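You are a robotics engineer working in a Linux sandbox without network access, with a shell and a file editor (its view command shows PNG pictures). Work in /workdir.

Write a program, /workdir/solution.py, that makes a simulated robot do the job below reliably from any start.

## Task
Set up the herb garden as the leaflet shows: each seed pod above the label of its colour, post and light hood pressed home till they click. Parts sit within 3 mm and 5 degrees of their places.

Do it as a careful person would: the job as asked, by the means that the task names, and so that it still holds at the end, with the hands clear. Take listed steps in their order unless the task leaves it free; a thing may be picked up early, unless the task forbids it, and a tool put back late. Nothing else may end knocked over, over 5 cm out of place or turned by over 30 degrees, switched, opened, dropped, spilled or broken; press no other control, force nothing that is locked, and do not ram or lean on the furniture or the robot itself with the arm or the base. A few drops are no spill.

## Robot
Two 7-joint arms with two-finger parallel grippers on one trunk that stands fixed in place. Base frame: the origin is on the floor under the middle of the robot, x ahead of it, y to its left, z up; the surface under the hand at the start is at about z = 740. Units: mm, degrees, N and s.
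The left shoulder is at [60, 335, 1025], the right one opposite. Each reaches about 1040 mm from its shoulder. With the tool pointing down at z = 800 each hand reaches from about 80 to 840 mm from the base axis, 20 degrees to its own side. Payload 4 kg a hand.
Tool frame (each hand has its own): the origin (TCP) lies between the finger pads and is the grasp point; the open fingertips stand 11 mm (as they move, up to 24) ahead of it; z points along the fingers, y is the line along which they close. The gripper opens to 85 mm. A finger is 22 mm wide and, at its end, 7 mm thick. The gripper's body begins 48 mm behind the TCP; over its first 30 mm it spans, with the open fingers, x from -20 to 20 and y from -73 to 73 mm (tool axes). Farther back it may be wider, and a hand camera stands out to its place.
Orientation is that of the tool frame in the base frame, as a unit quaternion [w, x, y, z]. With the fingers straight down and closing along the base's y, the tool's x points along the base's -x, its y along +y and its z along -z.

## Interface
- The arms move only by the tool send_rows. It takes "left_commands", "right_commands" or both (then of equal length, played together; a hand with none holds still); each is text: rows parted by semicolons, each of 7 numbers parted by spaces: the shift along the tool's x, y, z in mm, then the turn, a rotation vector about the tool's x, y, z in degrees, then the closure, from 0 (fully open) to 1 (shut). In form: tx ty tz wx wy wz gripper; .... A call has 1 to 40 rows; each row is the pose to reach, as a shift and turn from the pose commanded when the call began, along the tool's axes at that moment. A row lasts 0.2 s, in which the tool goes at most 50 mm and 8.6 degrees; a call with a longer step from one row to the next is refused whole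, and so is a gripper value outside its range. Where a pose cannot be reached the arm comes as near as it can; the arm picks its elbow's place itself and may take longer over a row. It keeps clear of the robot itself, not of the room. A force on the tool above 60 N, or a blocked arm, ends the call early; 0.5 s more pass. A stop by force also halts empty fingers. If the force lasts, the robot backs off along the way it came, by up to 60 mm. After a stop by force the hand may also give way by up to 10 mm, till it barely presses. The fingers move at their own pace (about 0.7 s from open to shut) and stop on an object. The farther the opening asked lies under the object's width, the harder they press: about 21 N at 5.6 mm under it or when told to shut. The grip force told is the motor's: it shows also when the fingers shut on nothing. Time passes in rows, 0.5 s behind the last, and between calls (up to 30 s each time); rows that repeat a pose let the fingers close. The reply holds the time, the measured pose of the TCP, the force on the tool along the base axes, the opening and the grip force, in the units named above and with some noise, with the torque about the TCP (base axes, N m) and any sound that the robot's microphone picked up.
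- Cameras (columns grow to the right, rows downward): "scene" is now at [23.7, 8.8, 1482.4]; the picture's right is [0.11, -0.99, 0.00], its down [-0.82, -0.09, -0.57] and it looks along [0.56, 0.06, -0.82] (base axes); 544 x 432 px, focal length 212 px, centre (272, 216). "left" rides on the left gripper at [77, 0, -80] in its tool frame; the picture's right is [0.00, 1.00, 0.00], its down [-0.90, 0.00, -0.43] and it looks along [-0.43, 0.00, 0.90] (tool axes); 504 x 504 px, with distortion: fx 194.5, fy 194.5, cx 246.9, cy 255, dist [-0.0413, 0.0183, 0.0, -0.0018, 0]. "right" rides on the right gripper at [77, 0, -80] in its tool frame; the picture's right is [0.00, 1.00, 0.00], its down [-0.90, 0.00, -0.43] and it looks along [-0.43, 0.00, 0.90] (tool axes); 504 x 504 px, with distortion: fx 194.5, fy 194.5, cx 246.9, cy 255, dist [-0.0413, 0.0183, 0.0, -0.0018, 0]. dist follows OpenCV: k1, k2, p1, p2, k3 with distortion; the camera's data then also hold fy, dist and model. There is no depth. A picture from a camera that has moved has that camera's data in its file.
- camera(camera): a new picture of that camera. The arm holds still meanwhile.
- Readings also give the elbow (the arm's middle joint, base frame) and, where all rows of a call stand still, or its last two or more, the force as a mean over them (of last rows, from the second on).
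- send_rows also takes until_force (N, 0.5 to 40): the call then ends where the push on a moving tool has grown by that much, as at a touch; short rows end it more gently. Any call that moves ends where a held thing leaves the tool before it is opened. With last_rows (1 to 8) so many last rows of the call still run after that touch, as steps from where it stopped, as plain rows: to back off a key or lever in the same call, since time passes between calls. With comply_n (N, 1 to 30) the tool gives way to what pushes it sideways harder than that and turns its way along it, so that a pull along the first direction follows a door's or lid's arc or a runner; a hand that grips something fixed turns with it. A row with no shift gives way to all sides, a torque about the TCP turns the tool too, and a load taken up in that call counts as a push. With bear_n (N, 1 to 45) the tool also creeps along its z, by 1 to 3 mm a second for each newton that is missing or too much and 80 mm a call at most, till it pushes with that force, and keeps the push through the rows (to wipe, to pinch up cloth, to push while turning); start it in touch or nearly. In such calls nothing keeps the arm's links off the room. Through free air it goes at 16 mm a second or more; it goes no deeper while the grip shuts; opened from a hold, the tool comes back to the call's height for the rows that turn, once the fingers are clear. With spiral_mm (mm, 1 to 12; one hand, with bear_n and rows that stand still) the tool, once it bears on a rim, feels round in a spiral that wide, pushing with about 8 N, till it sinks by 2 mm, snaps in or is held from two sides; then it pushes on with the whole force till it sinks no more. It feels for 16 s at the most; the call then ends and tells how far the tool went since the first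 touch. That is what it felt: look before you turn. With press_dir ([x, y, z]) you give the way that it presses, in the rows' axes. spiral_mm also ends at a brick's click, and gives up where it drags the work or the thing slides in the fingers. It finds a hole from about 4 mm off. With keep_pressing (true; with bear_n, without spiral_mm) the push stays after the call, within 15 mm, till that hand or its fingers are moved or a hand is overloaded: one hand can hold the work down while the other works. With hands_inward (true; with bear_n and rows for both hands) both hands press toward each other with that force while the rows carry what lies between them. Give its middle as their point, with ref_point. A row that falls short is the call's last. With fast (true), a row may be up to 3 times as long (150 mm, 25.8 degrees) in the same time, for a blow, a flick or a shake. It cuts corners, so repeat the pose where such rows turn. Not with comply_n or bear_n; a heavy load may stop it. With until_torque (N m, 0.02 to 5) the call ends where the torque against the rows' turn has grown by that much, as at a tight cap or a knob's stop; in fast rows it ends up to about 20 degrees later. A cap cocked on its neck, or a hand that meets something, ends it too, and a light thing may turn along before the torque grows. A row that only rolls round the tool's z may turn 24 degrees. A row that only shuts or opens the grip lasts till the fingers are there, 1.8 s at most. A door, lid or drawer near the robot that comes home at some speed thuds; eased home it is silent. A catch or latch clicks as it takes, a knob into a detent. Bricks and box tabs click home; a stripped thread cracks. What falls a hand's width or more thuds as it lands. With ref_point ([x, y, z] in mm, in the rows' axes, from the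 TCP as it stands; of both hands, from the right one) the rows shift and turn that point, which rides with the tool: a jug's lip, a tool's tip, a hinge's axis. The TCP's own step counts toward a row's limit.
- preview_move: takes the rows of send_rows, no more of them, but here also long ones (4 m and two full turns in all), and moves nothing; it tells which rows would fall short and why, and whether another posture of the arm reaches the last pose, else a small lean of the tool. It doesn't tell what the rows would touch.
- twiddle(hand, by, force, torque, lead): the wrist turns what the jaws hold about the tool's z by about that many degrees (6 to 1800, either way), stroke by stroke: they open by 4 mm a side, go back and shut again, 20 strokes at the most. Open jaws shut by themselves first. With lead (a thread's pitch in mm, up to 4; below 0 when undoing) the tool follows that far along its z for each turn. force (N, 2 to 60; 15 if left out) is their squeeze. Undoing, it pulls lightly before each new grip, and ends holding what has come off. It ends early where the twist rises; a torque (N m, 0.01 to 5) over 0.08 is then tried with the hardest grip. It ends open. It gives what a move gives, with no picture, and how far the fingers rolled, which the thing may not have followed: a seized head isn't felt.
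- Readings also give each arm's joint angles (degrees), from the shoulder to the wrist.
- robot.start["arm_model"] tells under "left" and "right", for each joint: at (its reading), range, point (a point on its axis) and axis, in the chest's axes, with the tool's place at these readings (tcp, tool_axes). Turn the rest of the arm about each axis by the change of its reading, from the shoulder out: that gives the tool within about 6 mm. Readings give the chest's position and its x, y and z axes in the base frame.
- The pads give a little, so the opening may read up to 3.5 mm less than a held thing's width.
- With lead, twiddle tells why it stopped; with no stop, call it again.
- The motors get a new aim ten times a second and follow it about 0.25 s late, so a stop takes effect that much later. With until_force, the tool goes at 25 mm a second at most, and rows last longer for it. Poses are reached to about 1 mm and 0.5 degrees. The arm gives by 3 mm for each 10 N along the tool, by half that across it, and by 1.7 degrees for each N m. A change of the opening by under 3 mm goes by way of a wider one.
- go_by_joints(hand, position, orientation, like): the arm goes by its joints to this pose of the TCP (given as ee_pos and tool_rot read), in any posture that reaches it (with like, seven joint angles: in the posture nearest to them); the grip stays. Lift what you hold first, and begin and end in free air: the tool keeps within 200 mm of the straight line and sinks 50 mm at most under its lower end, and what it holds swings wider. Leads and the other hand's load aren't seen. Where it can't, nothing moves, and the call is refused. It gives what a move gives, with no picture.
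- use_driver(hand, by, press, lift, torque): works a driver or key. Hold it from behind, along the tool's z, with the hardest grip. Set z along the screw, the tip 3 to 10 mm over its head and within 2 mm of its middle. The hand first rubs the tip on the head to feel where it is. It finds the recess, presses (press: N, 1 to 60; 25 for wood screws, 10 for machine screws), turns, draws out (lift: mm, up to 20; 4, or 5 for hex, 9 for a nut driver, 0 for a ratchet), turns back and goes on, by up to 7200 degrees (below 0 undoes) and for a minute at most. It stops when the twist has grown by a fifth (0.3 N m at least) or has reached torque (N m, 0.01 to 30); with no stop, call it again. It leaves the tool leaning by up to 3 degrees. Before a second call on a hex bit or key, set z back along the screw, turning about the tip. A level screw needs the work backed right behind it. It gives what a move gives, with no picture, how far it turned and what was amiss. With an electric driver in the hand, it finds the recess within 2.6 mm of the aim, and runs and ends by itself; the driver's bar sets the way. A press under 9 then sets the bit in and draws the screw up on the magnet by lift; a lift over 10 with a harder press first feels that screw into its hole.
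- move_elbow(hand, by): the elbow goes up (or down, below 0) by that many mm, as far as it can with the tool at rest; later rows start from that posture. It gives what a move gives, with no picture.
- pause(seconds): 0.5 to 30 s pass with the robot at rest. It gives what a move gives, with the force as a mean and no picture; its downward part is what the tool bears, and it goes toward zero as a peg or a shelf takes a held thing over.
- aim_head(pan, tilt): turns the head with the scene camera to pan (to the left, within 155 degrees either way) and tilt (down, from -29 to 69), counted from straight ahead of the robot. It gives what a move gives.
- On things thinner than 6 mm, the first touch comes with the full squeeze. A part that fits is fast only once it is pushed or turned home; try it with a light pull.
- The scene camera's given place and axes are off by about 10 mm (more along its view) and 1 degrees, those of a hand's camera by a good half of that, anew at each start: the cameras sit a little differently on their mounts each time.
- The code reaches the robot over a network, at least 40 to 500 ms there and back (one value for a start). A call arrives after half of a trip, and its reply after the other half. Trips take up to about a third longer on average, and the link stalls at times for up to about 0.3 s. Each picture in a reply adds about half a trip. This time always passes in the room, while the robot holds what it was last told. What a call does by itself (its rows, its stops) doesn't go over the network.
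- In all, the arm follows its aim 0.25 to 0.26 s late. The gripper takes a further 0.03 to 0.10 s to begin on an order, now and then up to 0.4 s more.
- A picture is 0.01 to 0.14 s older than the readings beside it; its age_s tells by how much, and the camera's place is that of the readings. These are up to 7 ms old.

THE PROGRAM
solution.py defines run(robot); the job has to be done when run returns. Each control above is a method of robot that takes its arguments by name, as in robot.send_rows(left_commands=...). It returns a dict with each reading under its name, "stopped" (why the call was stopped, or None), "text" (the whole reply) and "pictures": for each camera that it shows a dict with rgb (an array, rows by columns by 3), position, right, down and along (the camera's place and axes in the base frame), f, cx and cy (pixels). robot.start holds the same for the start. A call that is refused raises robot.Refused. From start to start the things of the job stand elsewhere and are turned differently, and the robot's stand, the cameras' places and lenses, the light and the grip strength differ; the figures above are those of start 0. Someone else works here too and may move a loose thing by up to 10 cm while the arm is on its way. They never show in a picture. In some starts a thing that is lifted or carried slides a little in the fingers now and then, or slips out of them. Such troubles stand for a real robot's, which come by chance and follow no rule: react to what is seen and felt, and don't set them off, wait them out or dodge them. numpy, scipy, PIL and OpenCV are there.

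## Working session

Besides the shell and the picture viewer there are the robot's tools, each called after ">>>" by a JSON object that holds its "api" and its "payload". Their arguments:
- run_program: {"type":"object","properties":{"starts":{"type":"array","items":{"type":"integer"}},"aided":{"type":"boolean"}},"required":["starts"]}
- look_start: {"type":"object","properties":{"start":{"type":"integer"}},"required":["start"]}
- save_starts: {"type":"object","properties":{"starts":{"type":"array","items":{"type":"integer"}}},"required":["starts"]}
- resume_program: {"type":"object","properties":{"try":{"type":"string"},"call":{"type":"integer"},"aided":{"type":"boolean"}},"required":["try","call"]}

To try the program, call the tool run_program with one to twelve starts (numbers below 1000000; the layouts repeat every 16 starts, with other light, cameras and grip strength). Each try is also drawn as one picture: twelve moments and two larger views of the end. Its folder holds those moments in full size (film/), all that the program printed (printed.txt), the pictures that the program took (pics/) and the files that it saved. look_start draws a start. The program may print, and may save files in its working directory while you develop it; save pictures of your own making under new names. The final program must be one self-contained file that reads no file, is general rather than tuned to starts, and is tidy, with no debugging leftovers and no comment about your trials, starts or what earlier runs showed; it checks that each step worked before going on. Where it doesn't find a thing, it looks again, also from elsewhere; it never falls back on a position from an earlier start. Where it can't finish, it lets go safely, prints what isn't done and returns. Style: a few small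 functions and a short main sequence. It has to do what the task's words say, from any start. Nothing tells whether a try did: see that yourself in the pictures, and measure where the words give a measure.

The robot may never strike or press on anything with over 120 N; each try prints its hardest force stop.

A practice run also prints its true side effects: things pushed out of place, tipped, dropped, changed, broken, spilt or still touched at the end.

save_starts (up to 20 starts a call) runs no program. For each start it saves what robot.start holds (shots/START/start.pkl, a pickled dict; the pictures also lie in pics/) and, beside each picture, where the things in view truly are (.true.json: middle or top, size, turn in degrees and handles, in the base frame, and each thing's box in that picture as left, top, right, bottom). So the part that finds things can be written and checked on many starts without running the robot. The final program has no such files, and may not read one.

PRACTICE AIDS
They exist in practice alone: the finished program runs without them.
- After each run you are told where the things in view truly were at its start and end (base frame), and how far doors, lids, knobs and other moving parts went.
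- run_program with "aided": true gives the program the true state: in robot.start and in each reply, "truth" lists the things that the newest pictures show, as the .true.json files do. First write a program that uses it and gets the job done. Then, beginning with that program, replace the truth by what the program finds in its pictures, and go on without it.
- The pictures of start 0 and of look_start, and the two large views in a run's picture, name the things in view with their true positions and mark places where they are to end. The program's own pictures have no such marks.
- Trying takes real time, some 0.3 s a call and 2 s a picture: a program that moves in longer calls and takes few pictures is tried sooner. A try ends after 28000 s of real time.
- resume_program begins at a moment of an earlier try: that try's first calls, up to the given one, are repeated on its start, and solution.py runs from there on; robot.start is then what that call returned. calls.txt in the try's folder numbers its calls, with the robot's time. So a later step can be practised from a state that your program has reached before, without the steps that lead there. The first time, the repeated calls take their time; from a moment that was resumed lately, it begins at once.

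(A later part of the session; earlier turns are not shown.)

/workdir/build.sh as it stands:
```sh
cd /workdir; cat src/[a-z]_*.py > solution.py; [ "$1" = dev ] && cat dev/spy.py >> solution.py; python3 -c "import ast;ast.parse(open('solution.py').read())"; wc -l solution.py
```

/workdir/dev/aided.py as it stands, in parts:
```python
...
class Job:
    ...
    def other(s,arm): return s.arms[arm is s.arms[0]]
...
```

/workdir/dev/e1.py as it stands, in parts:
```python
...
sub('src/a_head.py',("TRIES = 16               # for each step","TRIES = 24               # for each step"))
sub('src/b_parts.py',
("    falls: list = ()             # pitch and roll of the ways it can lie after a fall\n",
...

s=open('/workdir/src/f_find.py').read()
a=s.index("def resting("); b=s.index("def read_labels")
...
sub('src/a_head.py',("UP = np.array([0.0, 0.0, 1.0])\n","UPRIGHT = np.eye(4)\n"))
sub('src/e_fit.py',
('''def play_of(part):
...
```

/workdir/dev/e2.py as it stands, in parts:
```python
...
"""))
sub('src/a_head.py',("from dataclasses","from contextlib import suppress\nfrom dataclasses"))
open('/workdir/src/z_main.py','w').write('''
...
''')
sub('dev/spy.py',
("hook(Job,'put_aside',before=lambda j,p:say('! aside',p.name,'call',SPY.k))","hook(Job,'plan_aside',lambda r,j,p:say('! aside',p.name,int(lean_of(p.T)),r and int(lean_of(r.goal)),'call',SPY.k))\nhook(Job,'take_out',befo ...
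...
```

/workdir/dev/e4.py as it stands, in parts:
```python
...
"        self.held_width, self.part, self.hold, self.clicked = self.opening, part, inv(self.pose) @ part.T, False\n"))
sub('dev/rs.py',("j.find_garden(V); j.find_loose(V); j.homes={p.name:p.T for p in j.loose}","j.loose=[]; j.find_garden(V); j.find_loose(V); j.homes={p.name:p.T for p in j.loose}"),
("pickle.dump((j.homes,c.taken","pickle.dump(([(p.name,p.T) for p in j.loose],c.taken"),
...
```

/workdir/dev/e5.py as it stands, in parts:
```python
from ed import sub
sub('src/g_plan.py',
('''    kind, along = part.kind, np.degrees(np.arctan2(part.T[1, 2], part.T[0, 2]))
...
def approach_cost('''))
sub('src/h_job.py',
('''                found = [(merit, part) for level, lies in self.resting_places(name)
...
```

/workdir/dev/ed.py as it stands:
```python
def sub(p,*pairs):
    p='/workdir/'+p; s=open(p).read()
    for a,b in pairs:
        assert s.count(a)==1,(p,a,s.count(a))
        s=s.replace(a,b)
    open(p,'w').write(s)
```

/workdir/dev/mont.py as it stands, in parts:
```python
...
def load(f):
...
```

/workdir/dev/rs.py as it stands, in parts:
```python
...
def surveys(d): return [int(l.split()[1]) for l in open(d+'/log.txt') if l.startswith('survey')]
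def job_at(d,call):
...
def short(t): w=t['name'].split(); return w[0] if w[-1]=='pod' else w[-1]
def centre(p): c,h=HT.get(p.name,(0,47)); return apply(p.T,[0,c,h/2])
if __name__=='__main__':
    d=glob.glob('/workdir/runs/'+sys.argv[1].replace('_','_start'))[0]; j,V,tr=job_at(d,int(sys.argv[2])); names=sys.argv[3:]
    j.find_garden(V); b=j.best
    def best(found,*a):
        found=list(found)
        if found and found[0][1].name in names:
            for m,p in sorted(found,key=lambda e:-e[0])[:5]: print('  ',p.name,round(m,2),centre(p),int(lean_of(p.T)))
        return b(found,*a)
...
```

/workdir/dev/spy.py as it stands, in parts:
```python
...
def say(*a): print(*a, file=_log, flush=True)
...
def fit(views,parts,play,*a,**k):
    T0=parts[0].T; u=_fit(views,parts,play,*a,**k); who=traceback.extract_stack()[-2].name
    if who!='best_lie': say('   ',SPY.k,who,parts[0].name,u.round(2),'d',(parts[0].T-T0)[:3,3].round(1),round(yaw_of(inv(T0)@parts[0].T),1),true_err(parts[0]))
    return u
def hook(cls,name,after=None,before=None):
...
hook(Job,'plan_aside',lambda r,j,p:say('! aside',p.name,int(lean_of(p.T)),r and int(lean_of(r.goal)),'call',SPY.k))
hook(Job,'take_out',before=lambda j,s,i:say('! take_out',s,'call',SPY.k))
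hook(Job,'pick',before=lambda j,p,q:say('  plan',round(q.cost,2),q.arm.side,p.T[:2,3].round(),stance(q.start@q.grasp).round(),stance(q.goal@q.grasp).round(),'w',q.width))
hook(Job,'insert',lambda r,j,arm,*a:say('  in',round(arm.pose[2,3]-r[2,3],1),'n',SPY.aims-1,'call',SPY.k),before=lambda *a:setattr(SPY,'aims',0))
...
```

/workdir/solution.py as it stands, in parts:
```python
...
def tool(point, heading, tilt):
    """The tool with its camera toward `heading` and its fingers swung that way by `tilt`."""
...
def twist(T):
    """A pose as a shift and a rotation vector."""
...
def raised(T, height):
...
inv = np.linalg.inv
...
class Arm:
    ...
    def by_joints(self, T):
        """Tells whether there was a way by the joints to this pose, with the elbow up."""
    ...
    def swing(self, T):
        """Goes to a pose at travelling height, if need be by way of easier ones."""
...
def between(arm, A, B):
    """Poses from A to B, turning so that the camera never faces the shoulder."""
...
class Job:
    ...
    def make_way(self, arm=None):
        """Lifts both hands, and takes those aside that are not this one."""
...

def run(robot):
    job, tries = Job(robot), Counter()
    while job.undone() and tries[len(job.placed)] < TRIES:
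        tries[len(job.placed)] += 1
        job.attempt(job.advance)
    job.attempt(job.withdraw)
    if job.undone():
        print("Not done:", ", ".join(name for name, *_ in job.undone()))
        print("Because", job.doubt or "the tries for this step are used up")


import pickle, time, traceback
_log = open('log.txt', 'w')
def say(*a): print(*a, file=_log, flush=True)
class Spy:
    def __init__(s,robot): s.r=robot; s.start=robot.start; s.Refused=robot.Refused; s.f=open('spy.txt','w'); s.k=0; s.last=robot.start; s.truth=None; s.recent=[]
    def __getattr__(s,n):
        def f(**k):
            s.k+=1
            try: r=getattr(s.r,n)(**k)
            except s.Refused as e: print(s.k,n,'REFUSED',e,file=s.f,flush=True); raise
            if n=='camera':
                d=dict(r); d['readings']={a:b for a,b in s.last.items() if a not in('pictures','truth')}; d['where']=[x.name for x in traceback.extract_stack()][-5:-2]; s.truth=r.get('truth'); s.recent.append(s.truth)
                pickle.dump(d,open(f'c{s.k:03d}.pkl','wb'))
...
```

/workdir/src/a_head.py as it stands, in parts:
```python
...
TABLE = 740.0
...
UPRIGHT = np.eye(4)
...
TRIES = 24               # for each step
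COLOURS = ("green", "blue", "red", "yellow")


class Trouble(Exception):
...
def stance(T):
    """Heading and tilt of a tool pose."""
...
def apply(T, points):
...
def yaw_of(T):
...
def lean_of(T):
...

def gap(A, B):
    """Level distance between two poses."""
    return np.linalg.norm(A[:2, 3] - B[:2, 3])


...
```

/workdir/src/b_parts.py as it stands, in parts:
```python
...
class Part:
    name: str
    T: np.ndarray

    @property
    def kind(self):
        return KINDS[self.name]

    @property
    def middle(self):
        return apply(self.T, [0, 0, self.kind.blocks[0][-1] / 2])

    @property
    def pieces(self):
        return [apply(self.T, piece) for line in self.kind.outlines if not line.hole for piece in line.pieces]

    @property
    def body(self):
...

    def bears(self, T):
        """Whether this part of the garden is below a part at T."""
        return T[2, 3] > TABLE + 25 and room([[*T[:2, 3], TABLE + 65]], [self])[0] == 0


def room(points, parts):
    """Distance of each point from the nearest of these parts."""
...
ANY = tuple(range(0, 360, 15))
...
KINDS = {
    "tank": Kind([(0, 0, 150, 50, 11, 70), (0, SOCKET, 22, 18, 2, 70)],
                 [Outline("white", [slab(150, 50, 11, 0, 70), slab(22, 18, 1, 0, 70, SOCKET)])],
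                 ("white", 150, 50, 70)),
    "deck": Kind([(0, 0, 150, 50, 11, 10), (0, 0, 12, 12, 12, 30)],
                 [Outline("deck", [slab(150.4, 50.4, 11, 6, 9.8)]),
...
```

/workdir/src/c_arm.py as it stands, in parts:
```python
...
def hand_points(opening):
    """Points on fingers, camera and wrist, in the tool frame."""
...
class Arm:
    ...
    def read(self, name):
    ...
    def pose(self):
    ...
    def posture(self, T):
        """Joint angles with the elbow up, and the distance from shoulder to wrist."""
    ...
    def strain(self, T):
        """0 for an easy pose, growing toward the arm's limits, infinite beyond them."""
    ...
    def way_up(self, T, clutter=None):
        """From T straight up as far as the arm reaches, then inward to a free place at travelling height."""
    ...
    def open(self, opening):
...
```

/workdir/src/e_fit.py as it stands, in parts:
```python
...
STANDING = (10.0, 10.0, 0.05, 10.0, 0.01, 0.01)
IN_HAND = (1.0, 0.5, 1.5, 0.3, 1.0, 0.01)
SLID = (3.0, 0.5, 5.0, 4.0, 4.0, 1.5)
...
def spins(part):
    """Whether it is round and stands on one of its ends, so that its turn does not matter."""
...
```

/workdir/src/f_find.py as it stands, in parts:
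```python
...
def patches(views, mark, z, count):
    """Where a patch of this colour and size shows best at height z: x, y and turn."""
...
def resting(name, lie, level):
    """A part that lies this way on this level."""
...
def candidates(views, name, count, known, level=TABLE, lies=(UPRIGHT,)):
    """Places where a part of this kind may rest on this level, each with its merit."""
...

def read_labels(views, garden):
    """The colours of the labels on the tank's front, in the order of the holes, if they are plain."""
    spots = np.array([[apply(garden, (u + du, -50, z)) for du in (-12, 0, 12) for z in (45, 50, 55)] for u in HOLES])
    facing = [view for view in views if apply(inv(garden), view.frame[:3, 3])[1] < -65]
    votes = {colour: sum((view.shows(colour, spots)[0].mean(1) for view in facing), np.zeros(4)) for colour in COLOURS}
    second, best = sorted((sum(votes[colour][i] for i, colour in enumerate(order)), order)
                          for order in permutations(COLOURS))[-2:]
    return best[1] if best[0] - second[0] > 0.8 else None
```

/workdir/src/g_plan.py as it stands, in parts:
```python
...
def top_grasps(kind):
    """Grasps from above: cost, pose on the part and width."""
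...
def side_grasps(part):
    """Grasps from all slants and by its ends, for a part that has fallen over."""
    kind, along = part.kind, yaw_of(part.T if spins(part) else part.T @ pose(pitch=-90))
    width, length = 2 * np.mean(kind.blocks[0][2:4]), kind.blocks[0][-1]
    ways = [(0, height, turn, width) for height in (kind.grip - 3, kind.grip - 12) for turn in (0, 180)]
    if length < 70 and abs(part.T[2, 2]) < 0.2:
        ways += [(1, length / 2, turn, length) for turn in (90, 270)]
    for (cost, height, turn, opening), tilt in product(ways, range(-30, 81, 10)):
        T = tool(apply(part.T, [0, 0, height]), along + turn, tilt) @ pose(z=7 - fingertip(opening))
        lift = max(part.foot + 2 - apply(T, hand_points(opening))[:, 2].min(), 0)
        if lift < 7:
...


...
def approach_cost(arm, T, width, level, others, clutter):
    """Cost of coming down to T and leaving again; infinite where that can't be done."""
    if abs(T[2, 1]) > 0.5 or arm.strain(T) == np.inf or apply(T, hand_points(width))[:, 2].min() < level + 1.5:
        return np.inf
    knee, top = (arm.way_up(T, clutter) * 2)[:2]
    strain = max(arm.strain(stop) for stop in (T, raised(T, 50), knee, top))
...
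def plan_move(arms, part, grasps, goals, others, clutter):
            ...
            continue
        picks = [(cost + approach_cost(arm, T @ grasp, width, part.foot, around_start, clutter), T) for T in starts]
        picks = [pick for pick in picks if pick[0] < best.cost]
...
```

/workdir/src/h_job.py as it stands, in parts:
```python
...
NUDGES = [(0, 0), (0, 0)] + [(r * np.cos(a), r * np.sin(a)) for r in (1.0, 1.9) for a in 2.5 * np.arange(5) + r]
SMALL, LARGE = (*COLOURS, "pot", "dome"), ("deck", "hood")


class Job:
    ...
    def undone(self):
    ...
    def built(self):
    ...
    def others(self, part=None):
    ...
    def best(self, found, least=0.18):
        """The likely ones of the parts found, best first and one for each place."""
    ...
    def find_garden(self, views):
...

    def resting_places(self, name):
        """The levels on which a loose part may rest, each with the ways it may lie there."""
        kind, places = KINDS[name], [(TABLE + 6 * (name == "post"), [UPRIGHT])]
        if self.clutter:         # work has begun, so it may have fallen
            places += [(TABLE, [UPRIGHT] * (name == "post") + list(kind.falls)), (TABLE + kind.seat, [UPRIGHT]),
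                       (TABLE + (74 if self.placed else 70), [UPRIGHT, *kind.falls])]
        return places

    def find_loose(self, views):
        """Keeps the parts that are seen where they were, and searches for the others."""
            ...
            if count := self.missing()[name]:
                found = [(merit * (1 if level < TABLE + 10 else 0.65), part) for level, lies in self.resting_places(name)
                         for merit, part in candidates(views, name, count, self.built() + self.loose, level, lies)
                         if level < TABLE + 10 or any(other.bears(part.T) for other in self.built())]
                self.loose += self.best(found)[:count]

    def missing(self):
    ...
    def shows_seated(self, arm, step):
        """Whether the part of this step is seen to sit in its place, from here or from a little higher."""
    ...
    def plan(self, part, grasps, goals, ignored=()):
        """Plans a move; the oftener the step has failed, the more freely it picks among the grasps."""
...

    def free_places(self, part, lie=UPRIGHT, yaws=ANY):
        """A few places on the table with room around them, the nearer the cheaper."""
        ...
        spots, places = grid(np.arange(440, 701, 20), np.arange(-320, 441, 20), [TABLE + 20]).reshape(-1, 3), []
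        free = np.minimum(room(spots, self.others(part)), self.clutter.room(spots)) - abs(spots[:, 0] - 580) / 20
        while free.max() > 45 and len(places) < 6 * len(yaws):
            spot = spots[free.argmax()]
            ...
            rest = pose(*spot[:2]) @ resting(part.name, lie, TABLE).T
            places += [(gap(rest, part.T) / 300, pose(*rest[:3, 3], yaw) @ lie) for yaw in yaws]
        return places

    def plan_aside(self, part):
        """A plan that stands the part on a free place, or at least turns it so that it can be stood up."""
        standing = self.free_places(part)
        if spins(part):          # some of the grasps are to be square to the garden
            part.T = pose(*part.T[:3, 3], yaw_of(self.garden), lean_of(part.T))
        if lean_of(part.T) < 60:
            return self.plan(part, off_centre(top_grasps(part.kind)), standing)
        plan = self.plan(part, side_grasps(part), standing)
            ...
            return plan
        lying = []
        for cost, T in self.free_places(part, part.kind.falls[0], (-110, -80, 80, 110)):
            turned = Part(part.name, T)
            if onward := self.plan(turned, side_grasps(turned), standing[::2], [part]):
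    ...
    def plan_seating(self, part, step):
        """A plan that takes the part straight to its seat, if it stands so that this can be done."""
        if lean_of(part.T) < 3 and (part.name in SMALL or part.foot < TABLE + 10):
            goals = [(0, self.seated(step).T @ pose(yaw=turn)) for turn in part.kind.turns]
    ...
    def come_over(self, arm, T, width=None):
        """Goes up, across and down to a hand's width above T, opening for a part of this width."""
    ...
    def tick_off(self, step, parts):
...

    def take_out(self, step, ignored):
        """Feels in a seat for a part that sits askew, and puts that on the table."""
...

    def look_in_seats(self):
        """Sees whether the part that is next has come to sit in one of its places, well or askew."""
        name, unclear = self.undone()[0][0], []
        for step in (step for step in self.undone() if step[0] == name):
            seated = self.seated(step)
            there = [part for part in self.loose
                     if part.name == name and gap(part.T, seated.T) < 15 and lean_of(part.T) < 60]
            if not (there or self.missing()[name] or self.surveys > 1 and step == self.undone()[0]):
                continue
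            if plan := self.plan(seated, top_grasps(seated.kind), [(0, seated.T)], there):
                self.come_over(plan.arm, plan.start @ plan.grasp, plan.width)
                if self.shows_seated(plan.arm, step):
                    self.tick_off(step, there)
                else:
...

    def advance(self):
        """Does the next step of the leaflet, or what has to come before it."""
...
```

```bash
cd /workdir/dev
cat > t40.py <<'E'
from rs import *
ASKEW=(15.,15.,10.,20.,20.,20.)
def about(name,place,*turn): return Part(name,pose(*place,*turn)@pose(z=-KINDS[name].blocks[0][-1]/2))
def winnow(views,tries,hiding,reaches,keep):
    s=np.concatenate([fit(views,tries[i:i+8],ASKEW,hiding,reaches=reaches) for i in range(0,len(tries),8)])
    return [(s[i],tries[i]) for i in np.argsort(-s)[:keep]]
def askew(views,name,garden,built):
    if name in SMALL:
        hiding=[]
        T=[about(name,apply(garden,(u,v,z)),0,0) for u in range(-140,141,20) for v in (-22,0,22) for z in (80,100)]
        W=winnow(views,T,hiding,(6,4,3),12); print('   s1',[(round(s,2).item(),p.middle.round().tolist()) for s,p in W[:5]])
        T=[about(name,p.middle,yaw,pitch) for s,p in W[:5] for yaw in range(0,360,60) for pitch in (25,65,105,150)]
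        W=winnow(views,T,hiding,(5,3,2),10)
    else:
        hiding=[]
        T=[about(name,(x,y,780),turn+f,pitch,roll) for x,y,turn,_ in patches(views,KINDS[name].mark,780,2) for f in KINDS[name].turns[:1] for pitch in (-15,0,15) for roll in (-60,-30,0,30,60)]
        W=winnow(views,T,hiding,(14,10,7,5),6)
    return winnow(views,[p for s,p in W],hiding,(4,3,2,2),4)
if __name__=='__main__':
  for run,name in [(('021_113','deck'),('018_74','pot'),('018_79','pot')),(('021_112','dome'),('018_77','dome'))][int(sys.argv[1])]:
    d=glob.glob('/workdir/runs/'+run.replace('_','_start'))[0]; n=0
    for call in surveys(d)[1:]:
        j,V,tr=job_at(d,call); t=[(t['centre'],t['yaw'],t['tilt']) for t in tr if short(t)==name and t['tilt']>5 and t['centre'][2]>770]
        if not t or n>1: continue
        n+=1; j.find_garden(V); t0=time.time(); W=askew(V,name,j.garden,j.built())
        print(run,call,t[0],[(round(s,2).item(),p.middle.round().tolist(),round(lean_of(p.T))) for s,p in W],round(time.time()-t0),flush=True)
E
python3 t40.py 0 > o0.txt 2>&1 & python3 t40.py 1; wait; cat o0.txt
```

```text
   s1 [(0.58, [531.0, 131.0, 847.0]), (0.5, [566.0, -98.0, 831.0]), (0.45, [560.0, -61.0, 842.0]), (0.45, [547.0, 55.0, 842.0]), (0.43, [540.0, 71.0, 822.0])]
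021_112 268 ([558.0, -60.0, 842.0], 9.0, 39) [(0.85, [560.0, -62.0, 842.0], 39), (0.84, [560.0, -62.0, 842.0], 38), (0.82, [560.0, -62.0, 842.0], 39), (0.67, [558.0, -57.0, 836.0], 144)] 12
   s1 [(0.45, [542.0, 112.0, 837.0]), (0.41, [527.0, -123.0, 822.0]), (0.4, [532.0, -47.0, 824.0]), (0.36, [527.0, -121.0, 836.0]), (0.35, [532.0, -25.0, 820.0])]
018_77 317 ([542.0, 109.0, 840.0], -29.0, 15) [(0.71, [544.0, 110.0, 840.0], 16), (0.71, [544.0, 110.0, 839.0], 17), (0.7, [541.0, 109.0, 832.0], 162), (0.68, [544.0, 109.0, 840.0], 17)] 11
   s1 [(0.43, [530.0, -120.0, 835.0]), (0.42, [531.0, -111.0, 839.0]), (0.41, [537.0, 36.0, 823.0]), (0.39, [531.0, -50.0, 816.0]), (0.39, [530.0, -24.0, 821.0])]
018_77 415 ([540.0, 103.0, 840.0], -20.0, 15) [(0.58, [531.0, -119.0, 833.0], 11), (0.52, [531.0, -119.0, 833.0], 10), (0.52, [531.0, -118.0, 833.0], 9), (0.49, [537.0, 37.0, 824.0], 16)] 15
021_113 53 ([685.0, 28.0, 776.0], -104.0, 32) [(0.87, [681.0, 29.0, 767.0], 32), (0.86, [681.0, 29.0, 767.0], 32), (0.86, [681.0, 29.0, 767.0], 32), (0.86, [681.0, 29.0, 767.0], 32)] 14
021_113 79 ([685.0, 28.0, 776.0], -104.0, 32) [(0.9, [681.0, 29.0, 767.0], 32), (0.89, [681.0, 29.0, 767.0], 32), (0.89, [681.0, 29.0, 767.0], 32), (0.89, [681.0, 29.0, 767.0], 32)] 14
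   s1 [(0.81, [399.0, -58.0, 824.0]), (0.48, [404.0, -55.0, 832.0]), (0.36, [553.0, 101.0, 830.0]), (0.34, [554.0, 99.0, 819.0]), (0.34, [510.0, 57.0, 820.0])]
018_74 265 ([399.0, -56.0, 824.0], 149.0, 18) [(0.81, [399.0, -58.0, 824.0], 16), (0.81, [399.0, -58.0, 824.0], 16), (0.8, [399.0, -58.0, 824.0], 16), (0.8, [399.0, -58.0, 824.0], 16)] 15
   s1 [(0.83, [399.0, -58.0, 824.0]), (0.5, [405.0, -54.0, 833.0]), (0.42, [400.0, -59.0, 830.0]), (0.33, [509.0, 59.0, 826.0]), (0.32, [558.0, 108.0, 826.0])]
018_74 301 ([399.0, -56.0, 824.0], 149.0, 18) [(0.85, [399.0, -58.0, 824.0], 17), (0.85, [399.0, -58.0, 824.0], 17), (0.85, [399.0, -58.0, 824.0], 17), (0.85, [399.0, -58.0, 824.0], 18)] 5
   s1 [(0.61, [442.0, -137.0, 821.0]), (0.52, [378.0, -165.0, 806.0]), (0.32, [372.0, -165.0, 842.0]), (0.31, [444.0, -126.0, 825.0]), (0.31, [386.0, -165.0, 833.0])]
018_79 125 ([442.0, -138.0, 826.0], -51.0, 44) [(0.9, [442.0, -138.0, 825.0], 41), (0.9, [442.0, -138.0, 825.0], 41), (0.88, [442.0, -138.0, 824.0], 40), (0.67, [441.0, -137.0, 824.0], 149)] 5
   s1 [(0.58, [436.0, -131.0, 820.0]), (0.57, [376.0, -160.0, 807.0]), (0.39, [390.0, -146.0, 825.0]), (0.38, [381.0, -160.0, 831.0]), (0.38, [438.0, -125.0, 820.0])]
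018_79 153 ([437.0, -133.0, 826.0], -38.0, 44) [(0.86, [437.0, -133.0, 825.0], 42), (0.86, [437.0, -133.0, 825.0], 42), (0.64, [376.0, -160.0, 826.0], 179), (0.63, [375.0, -162.0, 811.0], 140)] 5
```

```bash
cd /workdir/dev; cat > e6.py <<'E'
from ed import sub
import re
sub('src/b_parts.py',
('''    def bears(self, T):''','''    @property
    def floor(self):
        """How far down the fingers may go beside it: not below the deck, if it is up there."""
        return max(self.foot, TABLE + 74) if self.middle[2] > TABLE + 70 else self.foot

    def bears(self, T):'''))
sub('src/e_fit.py',('''IN_HAND =''','''ASKEW = (15.0, 15.0, 10.0, 20.0, 20.0, 20.0)
IN_HAND ='''))
sub('src/f_find.py',('''def read_labels(''','''def centred(name, T):
    """A part with its middle at T."""
    return Part(name, T @ pose(z=-KINDS[name].blocks[0][-1] / 2))


def winnow(views, tries, reaches, keep):
    """Fits each of these parts freely; gives the best few, with their support."""
    support = np.concatenate([fit(views, tries[i:i + 8], ASKEW, reaches=reaches) for i in range(0, len(tries), 8)])
    return [(support[i], tries[i]) for i in np.argsort(-support)[:keep]]


def askew(views, name, built):
    """Places where a part of this kind may rest on or against the garden at any slant, each with its merit."""
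    def is_new(part):
        return all(np.linalg.norm(part.middle - other.middle) > 14 for other in built if other.name == name)

    if name in SMALL:
        tries = [centred(name, built[0].T @ pose(*at)) for at in product(range(-140, 141, 20), (-22, 0, 22), (80, 100))]
        places = [part.middle for _, part in winnow(views, tries, (6, 4, 3), 30) if is_new(part)][:5]
        tries = [centred(name, pose(*place, yaw, pitch))
                 for place, yaw, pitch in product(places, ANY[::4], (25, 65, 105, 150))]
    else:
        lies = KINDS[name].falls or [pose(roll=roll) for roll in range(-60, 61, 30)]
        tries = [centred(name, pose(x, y, z, turn + flip, pitch) @ lie) for z in (TABLE + 40, TABLE + 100)
                 for x, y, turn, _ in patches(views, Part(name, lies[0]).mark, z, 1)
                 for flip, pitch, lie in product((0, 180), (-18, 0, 18), lies)]
    if tries:
        tries = [part for _, part in winnow(views, tries, (5, 3, 2) if name in SMALL else (14, 10, 7, 5), 8)]
        for support, part in winnow(views, tries, (4, 3, 2, 2), 8):
            if is_new(part) and part.middle[2] > TABLE + 24 and room(part.body, built).min() < 8:
                if name in SMALL:
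                    part = centred(name, pose(*part.middle, leaning_toward(part.T), lean_of(part.T)))
                yield support - 0.35, part


def read_labels('''))
sub('src/a_head.py',('''def gap(A''','''def leaning_toward(T):
    return np.degrees(np.arctan2(T[1, 2], T[0, 2]))


def gap(A'''),
('''COLOURS = ("green", "blue", "red", "yellow")
''','''COLOURS = ("green", "blue", "red", "yellow")
SMALL, LARGE = (*COLOURS, "pot", "dome"), ("deck", "hood")
'''))
sub('src/g_plan.py',
('''yaw_of(part.T if spins(part) else part.T @ pose(pitch=-90))''','''yaw_of(part.T) if spins(part) else leaning_toward(part.T)'''),
('''lift = max(part.foot + 2''','''lift = max(part.floor + 2'''),
('''width, part.foot, around_start''','''width, part.floor, around_start'''))
s=open('../src/h_job.py').read()
i,k=s.index('    def take_out('),s.index('    def advance(')
s=s[:i]+'''    def look_in_seats(self):
        """Sees whether the part that is next has come to sit in one of its places."""
        first = self.undone()[0]
        for step in (step for step in self.undone() if step[0] == first[0]):
            seated = self.seated(step)
            there = [part for part in self.loose if part.name == seated.name and gap(part.T, seated.T) < 15]
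            if there or self.missing()[seated.name] or step == first and self.surveys > 1:
                if plan := self.plan(seated, top_grasps(seated.kind), [(0, seated.T)], there):
                    self.come_over(plan.arm, plan.start @ plan.grasp, plan.width)
                    if self.shows_seated(plan.arm, step):
                        self.tick_off(step, there)

'''+s[k:]
open('../src/h_job.py','w').write(s)
sub('src/h_job.py',
('''SMALL, LARGE = (*COLOURS, "pot", "dome"), ("deck", "hood")
''',''),
('''    def resting_places(self, name):
        """The levels on which a loose part may rest, each with the ways it may lie there."""
        kind, places = KINDS[name], [(TABLE + 6 * (name == "post"), [UPRIGHT])]
        if self.clutter:         # work has begun, so it may have fallen
            places += [(TABLE, [UPRIGHT] * (name == "post") + list(kind.falls)), (TABLE + kind.seat, [UPRIGHT]),
                       (TABLE + (74 if self.placed else 70), [UPRIGHT, *kind.falls])]
        return places
''','''    def search(self, views, name, count):
        """Places where parts of this kind may be, each with its merit."""
        known, kind = self.built() + self.loose, KINDS[name]
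        yield from candidates(views, name, count, known, TABLE + 6 * (name == "post"))
        if not self.clutter:     # nothing can have fallen yet
            return
        yield from candidates(views, name, count, known, TABLE, kind.falls)
        yield from askew(views, name, self.built())
        for level in (0, 36, kind.seat, 74) * (name == "post"):      # the table, its stand, its socket, the deck
            yield from candidates(views, name, count, known, TABLE + level)
'''),
('''                found = [(merit * (1 if level < TABLE + 10 else 0.65), part) for level, lies in self.resting_places(name)
                         for merit, part in candidates(views, name, count, self.built() + self.loose, level, lies)
                         if level < TABLE + 10 or any(other.bears(part.T) for other in self.built())]
                self.loose += self.best(found)[:count]
''','''                self.loose += self.best(self.search(views, name, count))[:count]
'''),
('''        if spins(part):          # some of the grasps are to be square to the garden
''','''        if spins(part) and part.foot < TABLE + 3:        # some of the grasps are to be square to the garden
'''),
('''        if lean_of(part.T) < 60:
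''','''        if part.name in LARGE or lean_of(part.T) < 20:
'''),
('''part.name in SMALL or part.foot < TABLE + 10):''','''part.name in SMALL or not self.built()[0].bears(part.T)):'''))
sub('dev/spy.py',('''hook(Job,'take_out',before=lambda j,s,i:say('! take_out',s,'call',SPY.k))
''',''),("if who!='best_lie'","if who not in('best_lie','winnow','<listcomp>')"))
sub('dev/rs.py',('''        if found and found[0][1].name in names:''','''        if found and found[0][1].name in names:'''))
E
python3 e6.py; cat t33.py; cat > t41.py <<'E'
from rs import *
d='/workdir/runs/021_start110'; j,V,tr=job_at(d,surveys(d)[1]); j.find_garden(V); j.find_loose(V)
p=[p for p in j.loose if p.name=='post'][0]; print(p.middle,leaning_toward(p.T),p.T[:3,:3])
O=j.others(p); st=j.free_places(p); print([T[:2,3] for c,T in st[::24]])
for cost,g,w in side_grasps(p):
    out=[]
    for arm in j.arms:
        a=approach_cost(arm,p.T@g,w,TABLE,O,j.clutter)
        b=min(approach_cost(arm,T@g,w,TABLE,O,j.clutter) for c,T in st) if a<np.inf else -1
        out+=[round(float(arm.strain(p.T@g)),1),round(float(a),1),round(float(b),1)]
    print(stance(p.T@g),round(g[2,3]),stance(g)[1].round(),out)
E
python3 t41.py
```

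```text
from rs import *
D=sorted(sum((glob.glob('/workdir/runs/'+p) for p in sys.argv[2:]),[]))[int(sys.argv[1])::2]
for d in D:
    last=None
    for c in surveys(d)[1:]:
        try: j,V,tr=job_at(d,c)
        except Exception as e: print(d[-11:],c,'ERR',repr(e)[:60]); break
        T=[t for t in tr if short(t) in KINDS and short(t)!='tank' and t['name'].split()[0] not in('flower',)]
        sig=sorted((short(t),*np.round(np.array(t['centre'])/8)) for t in T)
        if sig==last: continue
        last=sig; M={}; b=j.best
        def best(found,*a):
            found=list(found)
            for m,p in found: p.m=m
            r=b(found,*a)
            for p in r: p.rivals=[f"{q.m:.2f}/{fit(V,[Part(q.name,q.T)],STANDING,reaches=(2,))[0]:.2f}"+('' if q is p else f"@{centre(q).round()}{lean_of(q.T):.0f}") for q in r[:2]]
            return r
        j.best=best; t0=time.time(); j.find_garden(V); j.find_loose(V); out=[]
        seated=[j.seated(s) for s in j.placed]
        for t in T:
            near=[p for p in j.loose+seated if p.name==short(t) and np.linalg.norm(centre(p)-t['centre'])<8]
            if not near: out.append(f"MISS {short(t)} {t['centre']} tilt {t['tilt']}")
            elif hasattr(near[0],'m') and (t['tilt']>2 or abs(lean_of(near[0].T)-t['tilt'])>10 or near[0].m<.4): out.append(f"{short(t)} {t['tilt']}/{lean_of(near[0].T):.0f} {' '.join(near[0].rivals)}")
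        for p in j.loose:
            if not any(p.name==short(t) and np.linalg.norm(centre(p)-t['centre'])<8 for t in T): out.append(f"FALSE {p.name} {centre(p).round()} {lean_of(p.T):.0f} m{getattr(p,'m',9):.2f}")
        if out: print(d[-11:],c,f'{time.time()-t0:.0f}s','; '.join(out),flush=True)
[ 700.1 -127.   750.4] 68.3536932906817 [[ 0.3  0.9  0.4]
 [-0.1 -0.4  0.9]
 [ 1.  -0.3 -0. ]]
[array([560., 340.]), array([ 540., -180.]), array([ 480., -280.]), array([ 680., -120.]), array([680., 280.]), array([440., 320.])]
[ 68.4 -30. ] 160 60.0 [inf, inf, -1.0, inf, inf, -1.0]
[ 68.4 -20. ] 157 70.0 [inf, inf, -1.0, inf, inf, -1.0]
[ 68.4 -10. ] 154 80.0 [inf, inf, -1.0, inf, inf, -1.0]
[68.4 -0. ] 151 90.0 [0.5, inf, -1.0, inf, inf, -1.0]
[68.4 10. ] 148 100.0 [0.1, inf, -1.0, inf, inf, -1.0]
[68.4 20. ] 145 110.0 [0.1, 2.6, inf, inf, inf, -1.0]
[68.4 30. ] 142 120.0 [0.2, 0.9, inf, inf, inf, -1.0]
[68.4 40. ] 140 130.0 [0.3, 0.4, inf, inf, inf, -1.0]
[68.4 50. ] 137 140.0 [0.6, 0.6, inf, inf, inf, -1.0]
[68.4 60. ] 136 150.0 [1.1, 2.6, inf, inf, inf, -1.0]
[68.4 70. ] 134 160.0 [1.5, inf, -1.0, inf, inf, -1.0]
[-111.6  -30. ] 142 -120.0 [0.2, 1.1, inf, inf, inf, -1.0]
[-111.6  -20. ] 145 -110.0 [0.3, 3.0, inf, inf, inf, -1.0]
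[-111.6  -10. ] 148 -100.0 [0.5, inf, -1.0, inf, inf, -1.0]
[-111.6    0. ] 151 -90.0 [1.1, inf, -1.0, inf, inf, -1.0]
[-111.6   10. ] 154 -80.0 [inf, inf, -1.0, inf, inf, -1.0]
[-111.6   20. ] 157 -70.0 [inf, inf, -1.0, inf, inf, -1.0]
[-111.6   30. ] 160 -60.0 [inf, inf, -1.0, inf, inf, -1.0]
[-111.6   40. ] 162 -50.0 [inf, inf, -1.0, inf, inf, -1.0]
[-111.6   50. ] 165 -40.0 [inf, inf, -1.0, inf, inf, -1.0]
[-111.6   60. ] 166 -30.0 [inf, inf, -1.0, inf, inf, -1.0]
[-111.6   70. ] 168 -20.0 [inf, inf, -1.0, inf, inf, -1.0]
[ 68.4 -30. ] 151 60.0 [inf, inf, -1.0, inf, inf, -1.0]
[ 68.4 -20. ] 148 70.0 [inf, inf, -1.0, inf, inf, -1.0]
[ 68.4 -10. ] 145 80.0 [inf, inf, -1.0, inf, inf, -1.0]
[68.4 -0. ] 142 90.0 [0.3, inf, -1.0, inf, inf, -1.0]
[68.4 10. ] 139 100.0 [0.1, 4.1, 2.5, inf, inf, -1.0]
[68.4 20. ] 136 110.0 [0.1, 1.2, inf, inf, inf, -1.0]
[68.4 30. ] 133 120.0 [0.2, 0.5, inf, inf, inf, -1.0]
[68.4 40. ] 131 130.0 [0.3, 0.3, inf, inf, inf, -1.0]
[68.4 50. ] 128 140.0 [0.7, 0.7, inf, inf, inf, -1.0]
[68.4 60. ] 127 150.0 [1.1, 3.2, inf, inf, inf, -1.0]
[68.4 70. ] 125 160.0 [1.5, inf, -1.0, inf, inf, -1.0]
[-111.6  -30. ] 133 -120.0 [0.2, 0.6, inf, inf, inf, -1.0]
[-111.6  -20. ] 136 -110.0 [0.3, 1.6, inf, inf, inf, -1.0]
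[-111.6  -10. ] 139 -100.0 [0.5, 4.6, 0.2, inf, inf, -1.0]
[-111.6    0. ] 142 -90.0 [0.9, inf, -1.0, inf, inf, -1.0]
[-111.6   10. ] 145 -80.0 [inf, inf, -1.0, inf, inf, -1.0]
[-111.6   20. ] 148 -70.0 [inf, inf, -1.0, inf, inf, -1.0]
[-111.6   30. ] 151 -60.0 [inf, inf, -1.0, inf, inf, -1.0]
[-111.6   40. ] 153 -50.0 [inf, inf, -1.0, inf, inf, -1.0]
[-111.6   50. ] 156 -40.0 [inf, inf, -1.0, inf, inf, -1.0]
[-111.6   60. ] 157 -30.0 [inf, inf, -1.0, inf, inf, -1.0]
[-111.6   70. ] 159 -20.0 [inf, inf, -1.0, inf, inf, -1.0]
```

```bash
cd /workdir/dev; cat > e7.py <<'E'
from ed import sub
sub('src/h_job.py',
('''            places += [(gap(rest, part.T) / 300, pose(*rest[:3, 3], yaw) @ lie) for yaw in yaws]
        return places
''','''            places += [(gap(rest, part.T) / 300, pose(*rest[:3, 3], yaw) @ lie) for yaw in yaws]
        return [(cost, T) for cost, T in places if self.room(Part(part.name, T).body, part).min() > 20]
'''),
('''        free = np.minimum(room(spots, self.others(part)), self.clutter.room(spots)) - abs(spots[:, 0] - 580) / 20
''','''        free = self.room(spots, part) - abs(spots[:, 0] - 580) / 20
'''),
('''    def free_places(''','''    def room(self, points, part):
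        """Distance of each point from everything but this part."""
        return np.minimum(room(points, self.others(part)), self.clutter.room(points))

    def free_places('''),
('''        lying = []
        for cost, T in self.free_places(part, part.kind.falls[0], (-110, -80, 80, 110)):
''','''        lying, falls = [], part.kind.falls[:1] if part.name in SMALL else part.kind.falls
        for cost, T in self.free_places(part, max(falls, key=lambda lie: lie[2, :3] @ part.T[2, :3]), (-110, -80, 80, 110)):
'''))
E
python3 e7.py; cat > t42.py <<'E'
from rs import *
rng=np.random.default_rng(1); out=[]
d='/workdir/runs/021_start110'; j,V,tr=job_at(d,surveys(d)[1]); j.find_garden(V); j.find_loose(V)
p=[p for p in j.loose if p.name=='post'][0]
def rec(q):
    a=q.arm; A,B=(a.way_up(T@q.grasp,j.clutter)[-1] for T in (q.start,q.goal)); out.append((a.side,A,B))
    print(round(q.cost,1),a.side,A[:3,3],stance(A),B[:3,3],stance(B),a.posture(B)[0].round(),round(lean_of(q.goal)),flush=True)
rec(j.plan_aside(p))
for k in range(26):
    name=['post','post','pot','red'][k%4]; K=KINDS[name]
    p.name=name; p.T=pose(rng.uniform(450,720),rng.choice([-1,1])*rng.uniform(60,130)+(-240 if k%3 else 330),0,rng.uniform(0,360))@resting(name,K.falls[rng.integers(len(K.falls)) if name=='post' else 0],TABLE).T
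    if j.room(p.body,p).min()<5: continue
    q=j.plan(p,side_grasps(p),j.free_places(p))
    if q: rec(q)
    else: print('none',name,p.middle,leaning_toward(p.T))
pickle.dump(out,open('sw.pkl','wb'))
E
python3 t42.py
```

```text
5.7 right [ 664.2  -98.7 1010. ] [-111.6  -10. ] [ 530.2 -195.3 1010. ] [-122.7 -100. ] [ -21.   54.    0.  128. -101.  101.    3.] 0
2.3 left [ 719.9  356.  1010. ] [161.5 -10. ] [ 430.2  304.7 1010. ] [-122.7 -100. ] [ 54.  54.   0. 124.  69. 101.   2.] 0
1.1 right [ 414.7  -45.4 1010. ] [-32.7   0. ] [ 531.  -195.6 1010. ] [-120.  -90.] [-22.  45.   0. 127. -98.  89.  -8.] 0
1.1 right [ 382.5 -306.7 1010. ] [ -5.3 -10. ] [ 467.8 -266.6 1010. ] [ 132.3 -100. ] [ 55.  54.   0. 123.  77. 101.   3.] 0
none pot [696.1 435.8 760. ] -165.1583320029237
2.6 right [ 560.1 -175.5 1010. ] [-10.8 -20. ] [ 475.8 -264.2 1010. ] [-75.  70.] [  46.   41.    0.   96.   54.   95. -144.] 0
1.2 left [ 475.8  367.4 1010. ] [10.3  0. ] [ 434.6  303.1 1010. ] [-107.7  -90. ] [ 49.  49.   0. 110.  60. 101.  18.] 0
none red [ 622.7 -338.1  753.2] -57.64265242869281
none red [659.4 212.8 753.2] 169.8874989691645
0.7 right [ 452.7 -280.5 1010. ] [79.2 -0. ] [ 527.3 -167.3 1010. ] [135. -90.] [ 57.  50.   0. 104.  79.  95.  25.] 0
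4.8 left [ 642.3  403.4 1010. ] [173.6 -20. ] [ 680.   294.1 1010. ] [-90.  63.] [-21.  59.   0.  47. -58. 100. 115.] 0
none red [ 671.7 -162.9  753.2] -147.7792576497427
1.8 left [ 664.3  118.  1010. ] [96.7  0. ] [ 670.4  294.9 1010. ] [122.7 -90. ] [-26.  53.   0.  97. -95.  87. -31.] 0
2.1 right [ 518.7 -198.1 1010. ] [-62.8 -20. ] [ 476.4 -266.4 1010. ] [-75.  63.] [  44.   36.    0.   96.   51.   91. -140.] 0
6.8 right [ 479.8 -120.9 1010. ] [114. -20.] [ 475.8 -264.2 1010. ] [-75.  70.] [  46.   41.    0.   96.   54.   95. -144.] 0
3.4 left [ 760.6  421.  1010. ] [ 2.1 10. ] [ 670.2  296.9 1010. ] [-60. 100.] [-26.  60.   0.  92. -98.  97. 152.] 0
0.9 right [ 425.7 -278.  1010. ] [47.9  0. ] [ 471.  -264.4 1010. ] [120. -90.] [ 53.  48.   0. 111.  68.  98.  19.] 0
```

```bash
cd /workdir; sh build.sh >/dev/null; python3 - <<'E'
import pickle
P=[(s,A.round(4).tolist(),B.round(4).tolist()) for s,A,B in pickle.load(open('dev/sw.pkl','rb'))]
open('solution.py','a').write('''
PAIRS='''+repr(P)+'''
def run(robot):
    np.set_printoptions(suppress=True,precision=0)
    job=Job(robot); arms={a.side:a for a in job.arms}
    def half(arm,T,up):
        way=between(arm,arm.aim,T); return raised(way[len(way)//2],up)
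    def trial(arm,T):
        if arm.by_joints(T): return 'ok'
        log='REF'
        for up in (0,60):
            M=half(arm,T,up); a=arm.by_joints(M); log+=f' mid{up}:{a}:{arm.strain(M):.1f}'
            if a:
                b=arm.by_joints(T); log+=f' end:{b}'
                if b: return log
        r=robot.preview_move(**{arm.side+'_commands':' '.join(f'{v:.2f}' for v in (*twist(inv(arm.aim)@T),0))})
        return log+' FAIL '+r['text'][:200]
    for side,A,B in PAIRS:
        arm=arms[side]; A,B=(tool(np.array(T)[:3,3]+[0,0,0],*stance(np.array(T))) for T in (A,B))
        try:
            job.make_way(arm); arm.swing(A); a=trial(arm,B); q=arm.read('joint angles'); b=trial(arm,tool((330,400*arm.sign,1030),0,0))
            print(side,stance(B),a,q,arm.posture(B)[0],'| back',b)
        except Trouble as e: print(side,stance(B),'T',e)
''')
E
```

```text
(no output)
```

>>> {"api": "run_program", "payload": {"starts": [110], "aided": true}}

```text
start 110: the program ran to its end; ended at 252 s after 58 calls; force stops 0; side effects: none; picture: runs/022_start110/film.png
truly, at the start (base frame, mm): herb garden tank middle [564.0, 83.0, 775.0], turned -89.0 degrees; planting deck middle [716.0, 65.0, 755.0], turned -92.0 degrees; net pot middle [768.0, 343.0, 759.0], turned 112.0 degrees; green seed pod middle [434.0, 175.0, 763.0], turned 132.0 degrees; sprouting dome middle [455.0, -305.0, 758.0], turned -62.0 degrees; net pot middle [369.0, 218.0, 759.0], turned 114.0 degrees; blue seed pod middle [834.0, 391.0, 763.0], turned 175.0 degrees; sprouting dome middle [365.0, -5.0, 758.0], turned 124.0 degrees; net pot middle [548.0, 317.0, 759.0], turned 56.0 degrees; red seed pod middle [680.0, 313.0, 763.0], turned -153.0 degrees; sprouting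 dome middle [634.0, -161.0, 758.0], turned 21.0 degrees; net pot middle [434.0, 93.0, 759.0], turned -120.0 degrees; yellow seed pod middle [849.0, 309.0, 763.0], turned 135.0 degrees; sprouting dome middle [757.0, -214.0, 758.0], turned -57.0 degrees; lamp post middle [659.0, -259.0, 831.0], turned -118.0 degrees; grow light hood middle [596.0, 494.0, 752.0], turned -153.0 degrees
truly, at the end (base frame, mm): herb garden tank middle [564.0, 83.0, 775.0], turned -89.0 degrees; planting deck middle [716.0, 65.0, 755.0], turned -92.0 degrees; net pot middle [768.0, 343.0, 759.0], turned 112.0 degrees; green seed pod middle [434.0, 175.0, 763.0], turned 132.0 degrees; sprouting dome middle [455.0, -305.0, 758.0], turned -62.0 degrees; net pot middle [369.0, 218.0, 759.0], turned 114.0 degrees; blue seed pod middle [834.0, 391.0, 763.0], turned 175.0 degrees; sprouting dome middle [365.0, -5.0, 758.0], turned 124.0 degrees; net pot middle [548.0, 317.0, 759.0], turned 56.0 degrees; red seed pod middle [680.0, 313.0, 763.0], turned -153.0 degrees; sprouting dome middle [634.0, -161.0, 758.0], turned 21.0 degrees; net pot middle [434.0, 93.0, 759.0], turned -120.0 degrees; yellow seed pod middle [849.0, 309.0, 763.0], turned 135.0 degrees; sprouting dome middle [757.0, -214.0, 758.0], turned -57.0 degrees; lamp post middle [659.0, -259.0, 831.0], turned -118.0 degrees; grow light hood middle [596.0, 494.0, 752.0], turned -153.0 degrees
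right [-123. -100.] REF mid0:True:0.1 end:False mid60:True:0.4 end:False FAIL every row is in reach [-18.  29.  -0. 121. -96.  75. -31.] [ -21.   54.    0.  128. -101.  101.    3.] | back ok
left [-123. -100.] REF mid0:False:inf mid60:False:inf FAIL every row is in reach [  -3.   45.    2.   47.   -5.   79. -156.] [ 54.  54.   0. 124.  69. 101.   2.] | back ok
right [-120.  -90.] ok [-23.  45.  -0. 126. -96.  89.  -8.] [-22.  45.   0. 127. -98.  89.  -8.] | back ok
right [ 132. -100.] REF mid0:True:0.6 end:False mid60:True:0.5 end:False FAIL every row is in reach [ 45.  39.  -1.  94.  54. 107.  37.] [ 55.  54.   0. 123.  77. 101.   3.] | back ok
right [-75.  70.] ok [  47.   40.    3.   97.   53.   93. -143.] [  46.   41.    0.   96.   54.   95. -144.] | back ok
left [-108.  -90.] ok [ 48.  48.  -1. 111.  61. 101.  18.] [ 49.  49.   0. 110.  60. 101.  18.] | back ok
right [135. -90.] ok [ 58.  50.   1. 105.  79.  94.  25.] [ 57.  50.   0. 104.  79.  95.  25.] | back ok
left [-90.  63.] ok [-21.  60.  -0.  47. -58. 100. 114.] [-21.  59.   0.  47. -58. 100. 115.] | back ok
left [123. -90.] ok [-27.  53.  -0.  96. -95.  87. -31.] [-26.  53.   0.  97. -95.  87. -31.] | back ok
right [-75.  63.] ok [  45.   36.    2.   97.   51.   89. -140.] [  44.   36.    0.   96.   51.   91. -140.] | back ok
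right [-75.  70.] ok [  47.   40.    2.   97.   54.   93. -143.] [  46.   41.    0.   96.   54.   95. -144.] | back ok
left [-60. 100.] REF mid0:True:0.4 end:False mid60:True:1.2 end:False FAIL every row is in reach [-27.  38.  -0. 100. -96.  71. 137.] [-26.  60.   0.  92. -98.  97. 152.] | back ok
right [120. -90.] ok [ 52.  48.   0. 112.  69.  97.  19.] [ 53.  48.   0. 111.  68.  98.  19.] | back ok
```

```bash
cd /workdir/dev; python3 - <<'E'
from ed import sub
sub('src/g_plan.py',('''    if abs(T[2, 1]) > 0.5 or arm.strain(T) == np.inf or apply(T, hand_points(width))[:, 2].min() < level + 1.5:
        return np.inf
''','''    if abs(T[2, 1]) > 0.5 or T[2, 2] > 0.02 or arm.strain(T) == np.inf:
        return np.inf
    if apply(T, hand_points(width))[:, 2].min() < level + 1.5:
        return np.inf
'''))
E
cat t26.py; (timeout 560 python3 t33.py 0 '021_start11[0235]' 018_start7[479] 020_start10[46] > o0.txt 2>&1 &  timeout 560 python3 t33.py 1 '021_start11[0235]' 018_start7[479] 020_start10[46] > o1.txt 2>&1; wait); cut -c1-300 o0.txt o1.txt
```

```text
from sv import *
rng=np.random.default_rng(int(sys.argv[1])); N=int(sys.argv[2]); res=[]
for i in range(N):
    s=rng.choice([1,2,3,4,8,10,12,15,23,32,37,38,41,43]); j=saved_job(s); k=rng.integers(1,13) if len(sys.argv)<4 else 13
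    near_=lambda n:min((p for p in j.loose if p.name==n),key=lambda p:gap(p.T,j.garden))
    for st in j.steps()[:k]: j.loose.remove(near_(st[0])); j.placed.append(st)
    st=j.undone()[0]; p=near_(st[0]); F=p.kind.falls; lie=F[0] if rng.random()<.6 else F[rng.integers(len(F))]
    while True:
        f=rng.random(); xy=f*p.T[:2,3]+(1-f)*j.seated(st).T[:2,3]+rng.normal(0,45,2)
        T=pose(*xy,0,rng.uniform(0,360))@resting(p.name,lie,TABLE).T; q=Part(p.name,T)
        if room(q.body,j.others(p)).min()>2 and j.clutter.room(q.body).min()>0 and xy[0]>310: break
    p.T=T; log=[]; t0=time.time(); near=room(q.body,j.others(p)).min(); j.doubt=None
    def pick(part,plan):
        log.append(f"{part.name[:3]} {plan.arm.side[0]}{plan.cost:.1f} {stance(plan.start@plan.grasp).round()}{stance(plan.goal@plan.grasp).round()}")
        a=plan.arm; a.aim=plan.start@plan.grasp; a.hold=inv(plan.grasp); a.part=part; a.go=lambda *w:None; return True
    def set_down(arm,T): j.carry(arm,raised(T,45)); arm.part.T=T
    def fit_in(part,step,plan):
        if part is p: raise Trouble('ok')
        j.tick_off(step,[part])
    j.pick,j.set_down,j.fit_in,j.come_over=pick,set_down,fit_in,lambda *a:None
    try:
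        while len(log)<5: j.advance()
    except Trouble as e: log.append(str(e))
    res.append(log[-1]=='ok')
    if len(log)>3 or not res[-1]: print(s,p.name,int(lean_of(lie)),xy.round(),'dir',round(np.degrees(np.arctan2(T[1,2],T[0,2]))),'near',round(near),round(time.time()-t0),*log,flush=True)
print(np.mean(res))
018_start74 265 24s pot 18/16 0.46/0.80 0.34/0.70@[555. 106. 825.]178
018_start74 325 19s MISS pot [399.0, -56.0, 824.0] tilt 18
018_start74 372 24s MISS pot [399.0, -56.0, 824.0] tilt 18
018_start74 419 35s MISS pot [399.0, -56.0, 824.0] tilt 18; red 90/90 0.55/0.69
018_start74 611 38s post 90/90 0.69/0.86 0.23/0.36@[ 684. -480.  825.]0
018_start79 125 25s pot 44/41 0.56/0.89 0.23/0.58@[ 378. -167.  826.]176
018_start79 153 12s pot 44/42 0.52/0.82 0.25/0.61@[ 376. -162.  826.]170
018_start79 279 14s pot 42/41 0.51/0.83 0.25/0.61@[ 374. -156.  827.]176
018_start79 353 16s pot 39/35 0.51/0.82 0.33/0.67@[ 374. -156.  826.]177
20_start106 148 25s pot 83/83 0.70/0.80 0.36/0.71@[509.  64. 827.]176
20_start106 376 15s MISS dome [551.0, 110.0, 836.0] tilt 0; FALSE dome [402. -52. 833.] 1 m0.22
20_start106 447 14s dome 180/180 0.49/0.68 0.46/0.81@[ 588. -220.  837.]0
20_start106 591 14s dome 180/180 0.55/0.66 0.48/0.84@[ 587. -221.  838.]2
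20_start106 734 22s MISS dome [587.0, -391.0, 758.0] tilt 180; MISS dome [569.0, -307.0, 836.0] tilt 0; MISS dome [588.0, -391.0, 791.0] tilt 158; FALSE dome [ 416. -341.  815.] 9 m0.29; FALSE dome [ 350. -354.  807.] 11 m0.26
20_start106 842 8s MISS dome [587.0, -391.0, 758.0] tilt 180; dome 0/11 0.54/0.63@[ 721. -303.  759.]0 0.39/0.72; MISS dome [588.0, -391.0, 791.0] tilt 158; FALSE dome [ 353. -353.  833.] 3 m0.27
21_start112 268 6s dome 39/39 0.50/0.87 0.22/0.34@[ 755. -481.  763.]116
21_start112 328 7s MISS dome [177.0, -275.0, 749.0] tilt 48; FALSE dome [569. -97. 831.] 5 m0.22
21_start112 358 7s MISS dome [177.0, -274.0, 749.0] tilt 48; MISS dome [177.0, -275.0, 749.0] tilt 48; FALSE dome [ 568. -102.  805.] 160 m0.24
21_start112 390 7s MISS dome [177.0, -274.0, 749.0] tilt 48; FALSE dome [569. -96. 831.] 14 m0.24
21_start112 486 7s MISS dome [177.0, -273.0, 749.0] tilt 49; MISS dome [177.0, -272.0, 749.0] tilt 48; FALSE dome [570. -97. 831.] 13 m0.26
018_start77 183 24s MISS pot [490.0, 56.0, 834.0] tilt 0; FALSE pot [536. 104. 823.] 162 m0.35
018_start77 249 16s blue 0/21 0.26/0.58
018_start77 317 54s dome 15/17 0.36/0.70
018_start77 415 11s MISS dome [540.0, 103.0, 840.0] tilt 15; FALSE dome [ 531. -119.  833.] 10 m0.21
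018_start77 473 23s dome 90/90 0.65/0.72 0.18/0.52@[ 531. -119.  831.]10
21_start110 274 38s post 90/90 0.53/0.75 0.22/0.26@[ 691. -455.  825.]0
21_start113 53 55s deck 32/32 0.52/0.87 0.18/0.23@[675.  34. 755.]0; MISS dome [615.0, -78.0, 758.0] tilt 0
```

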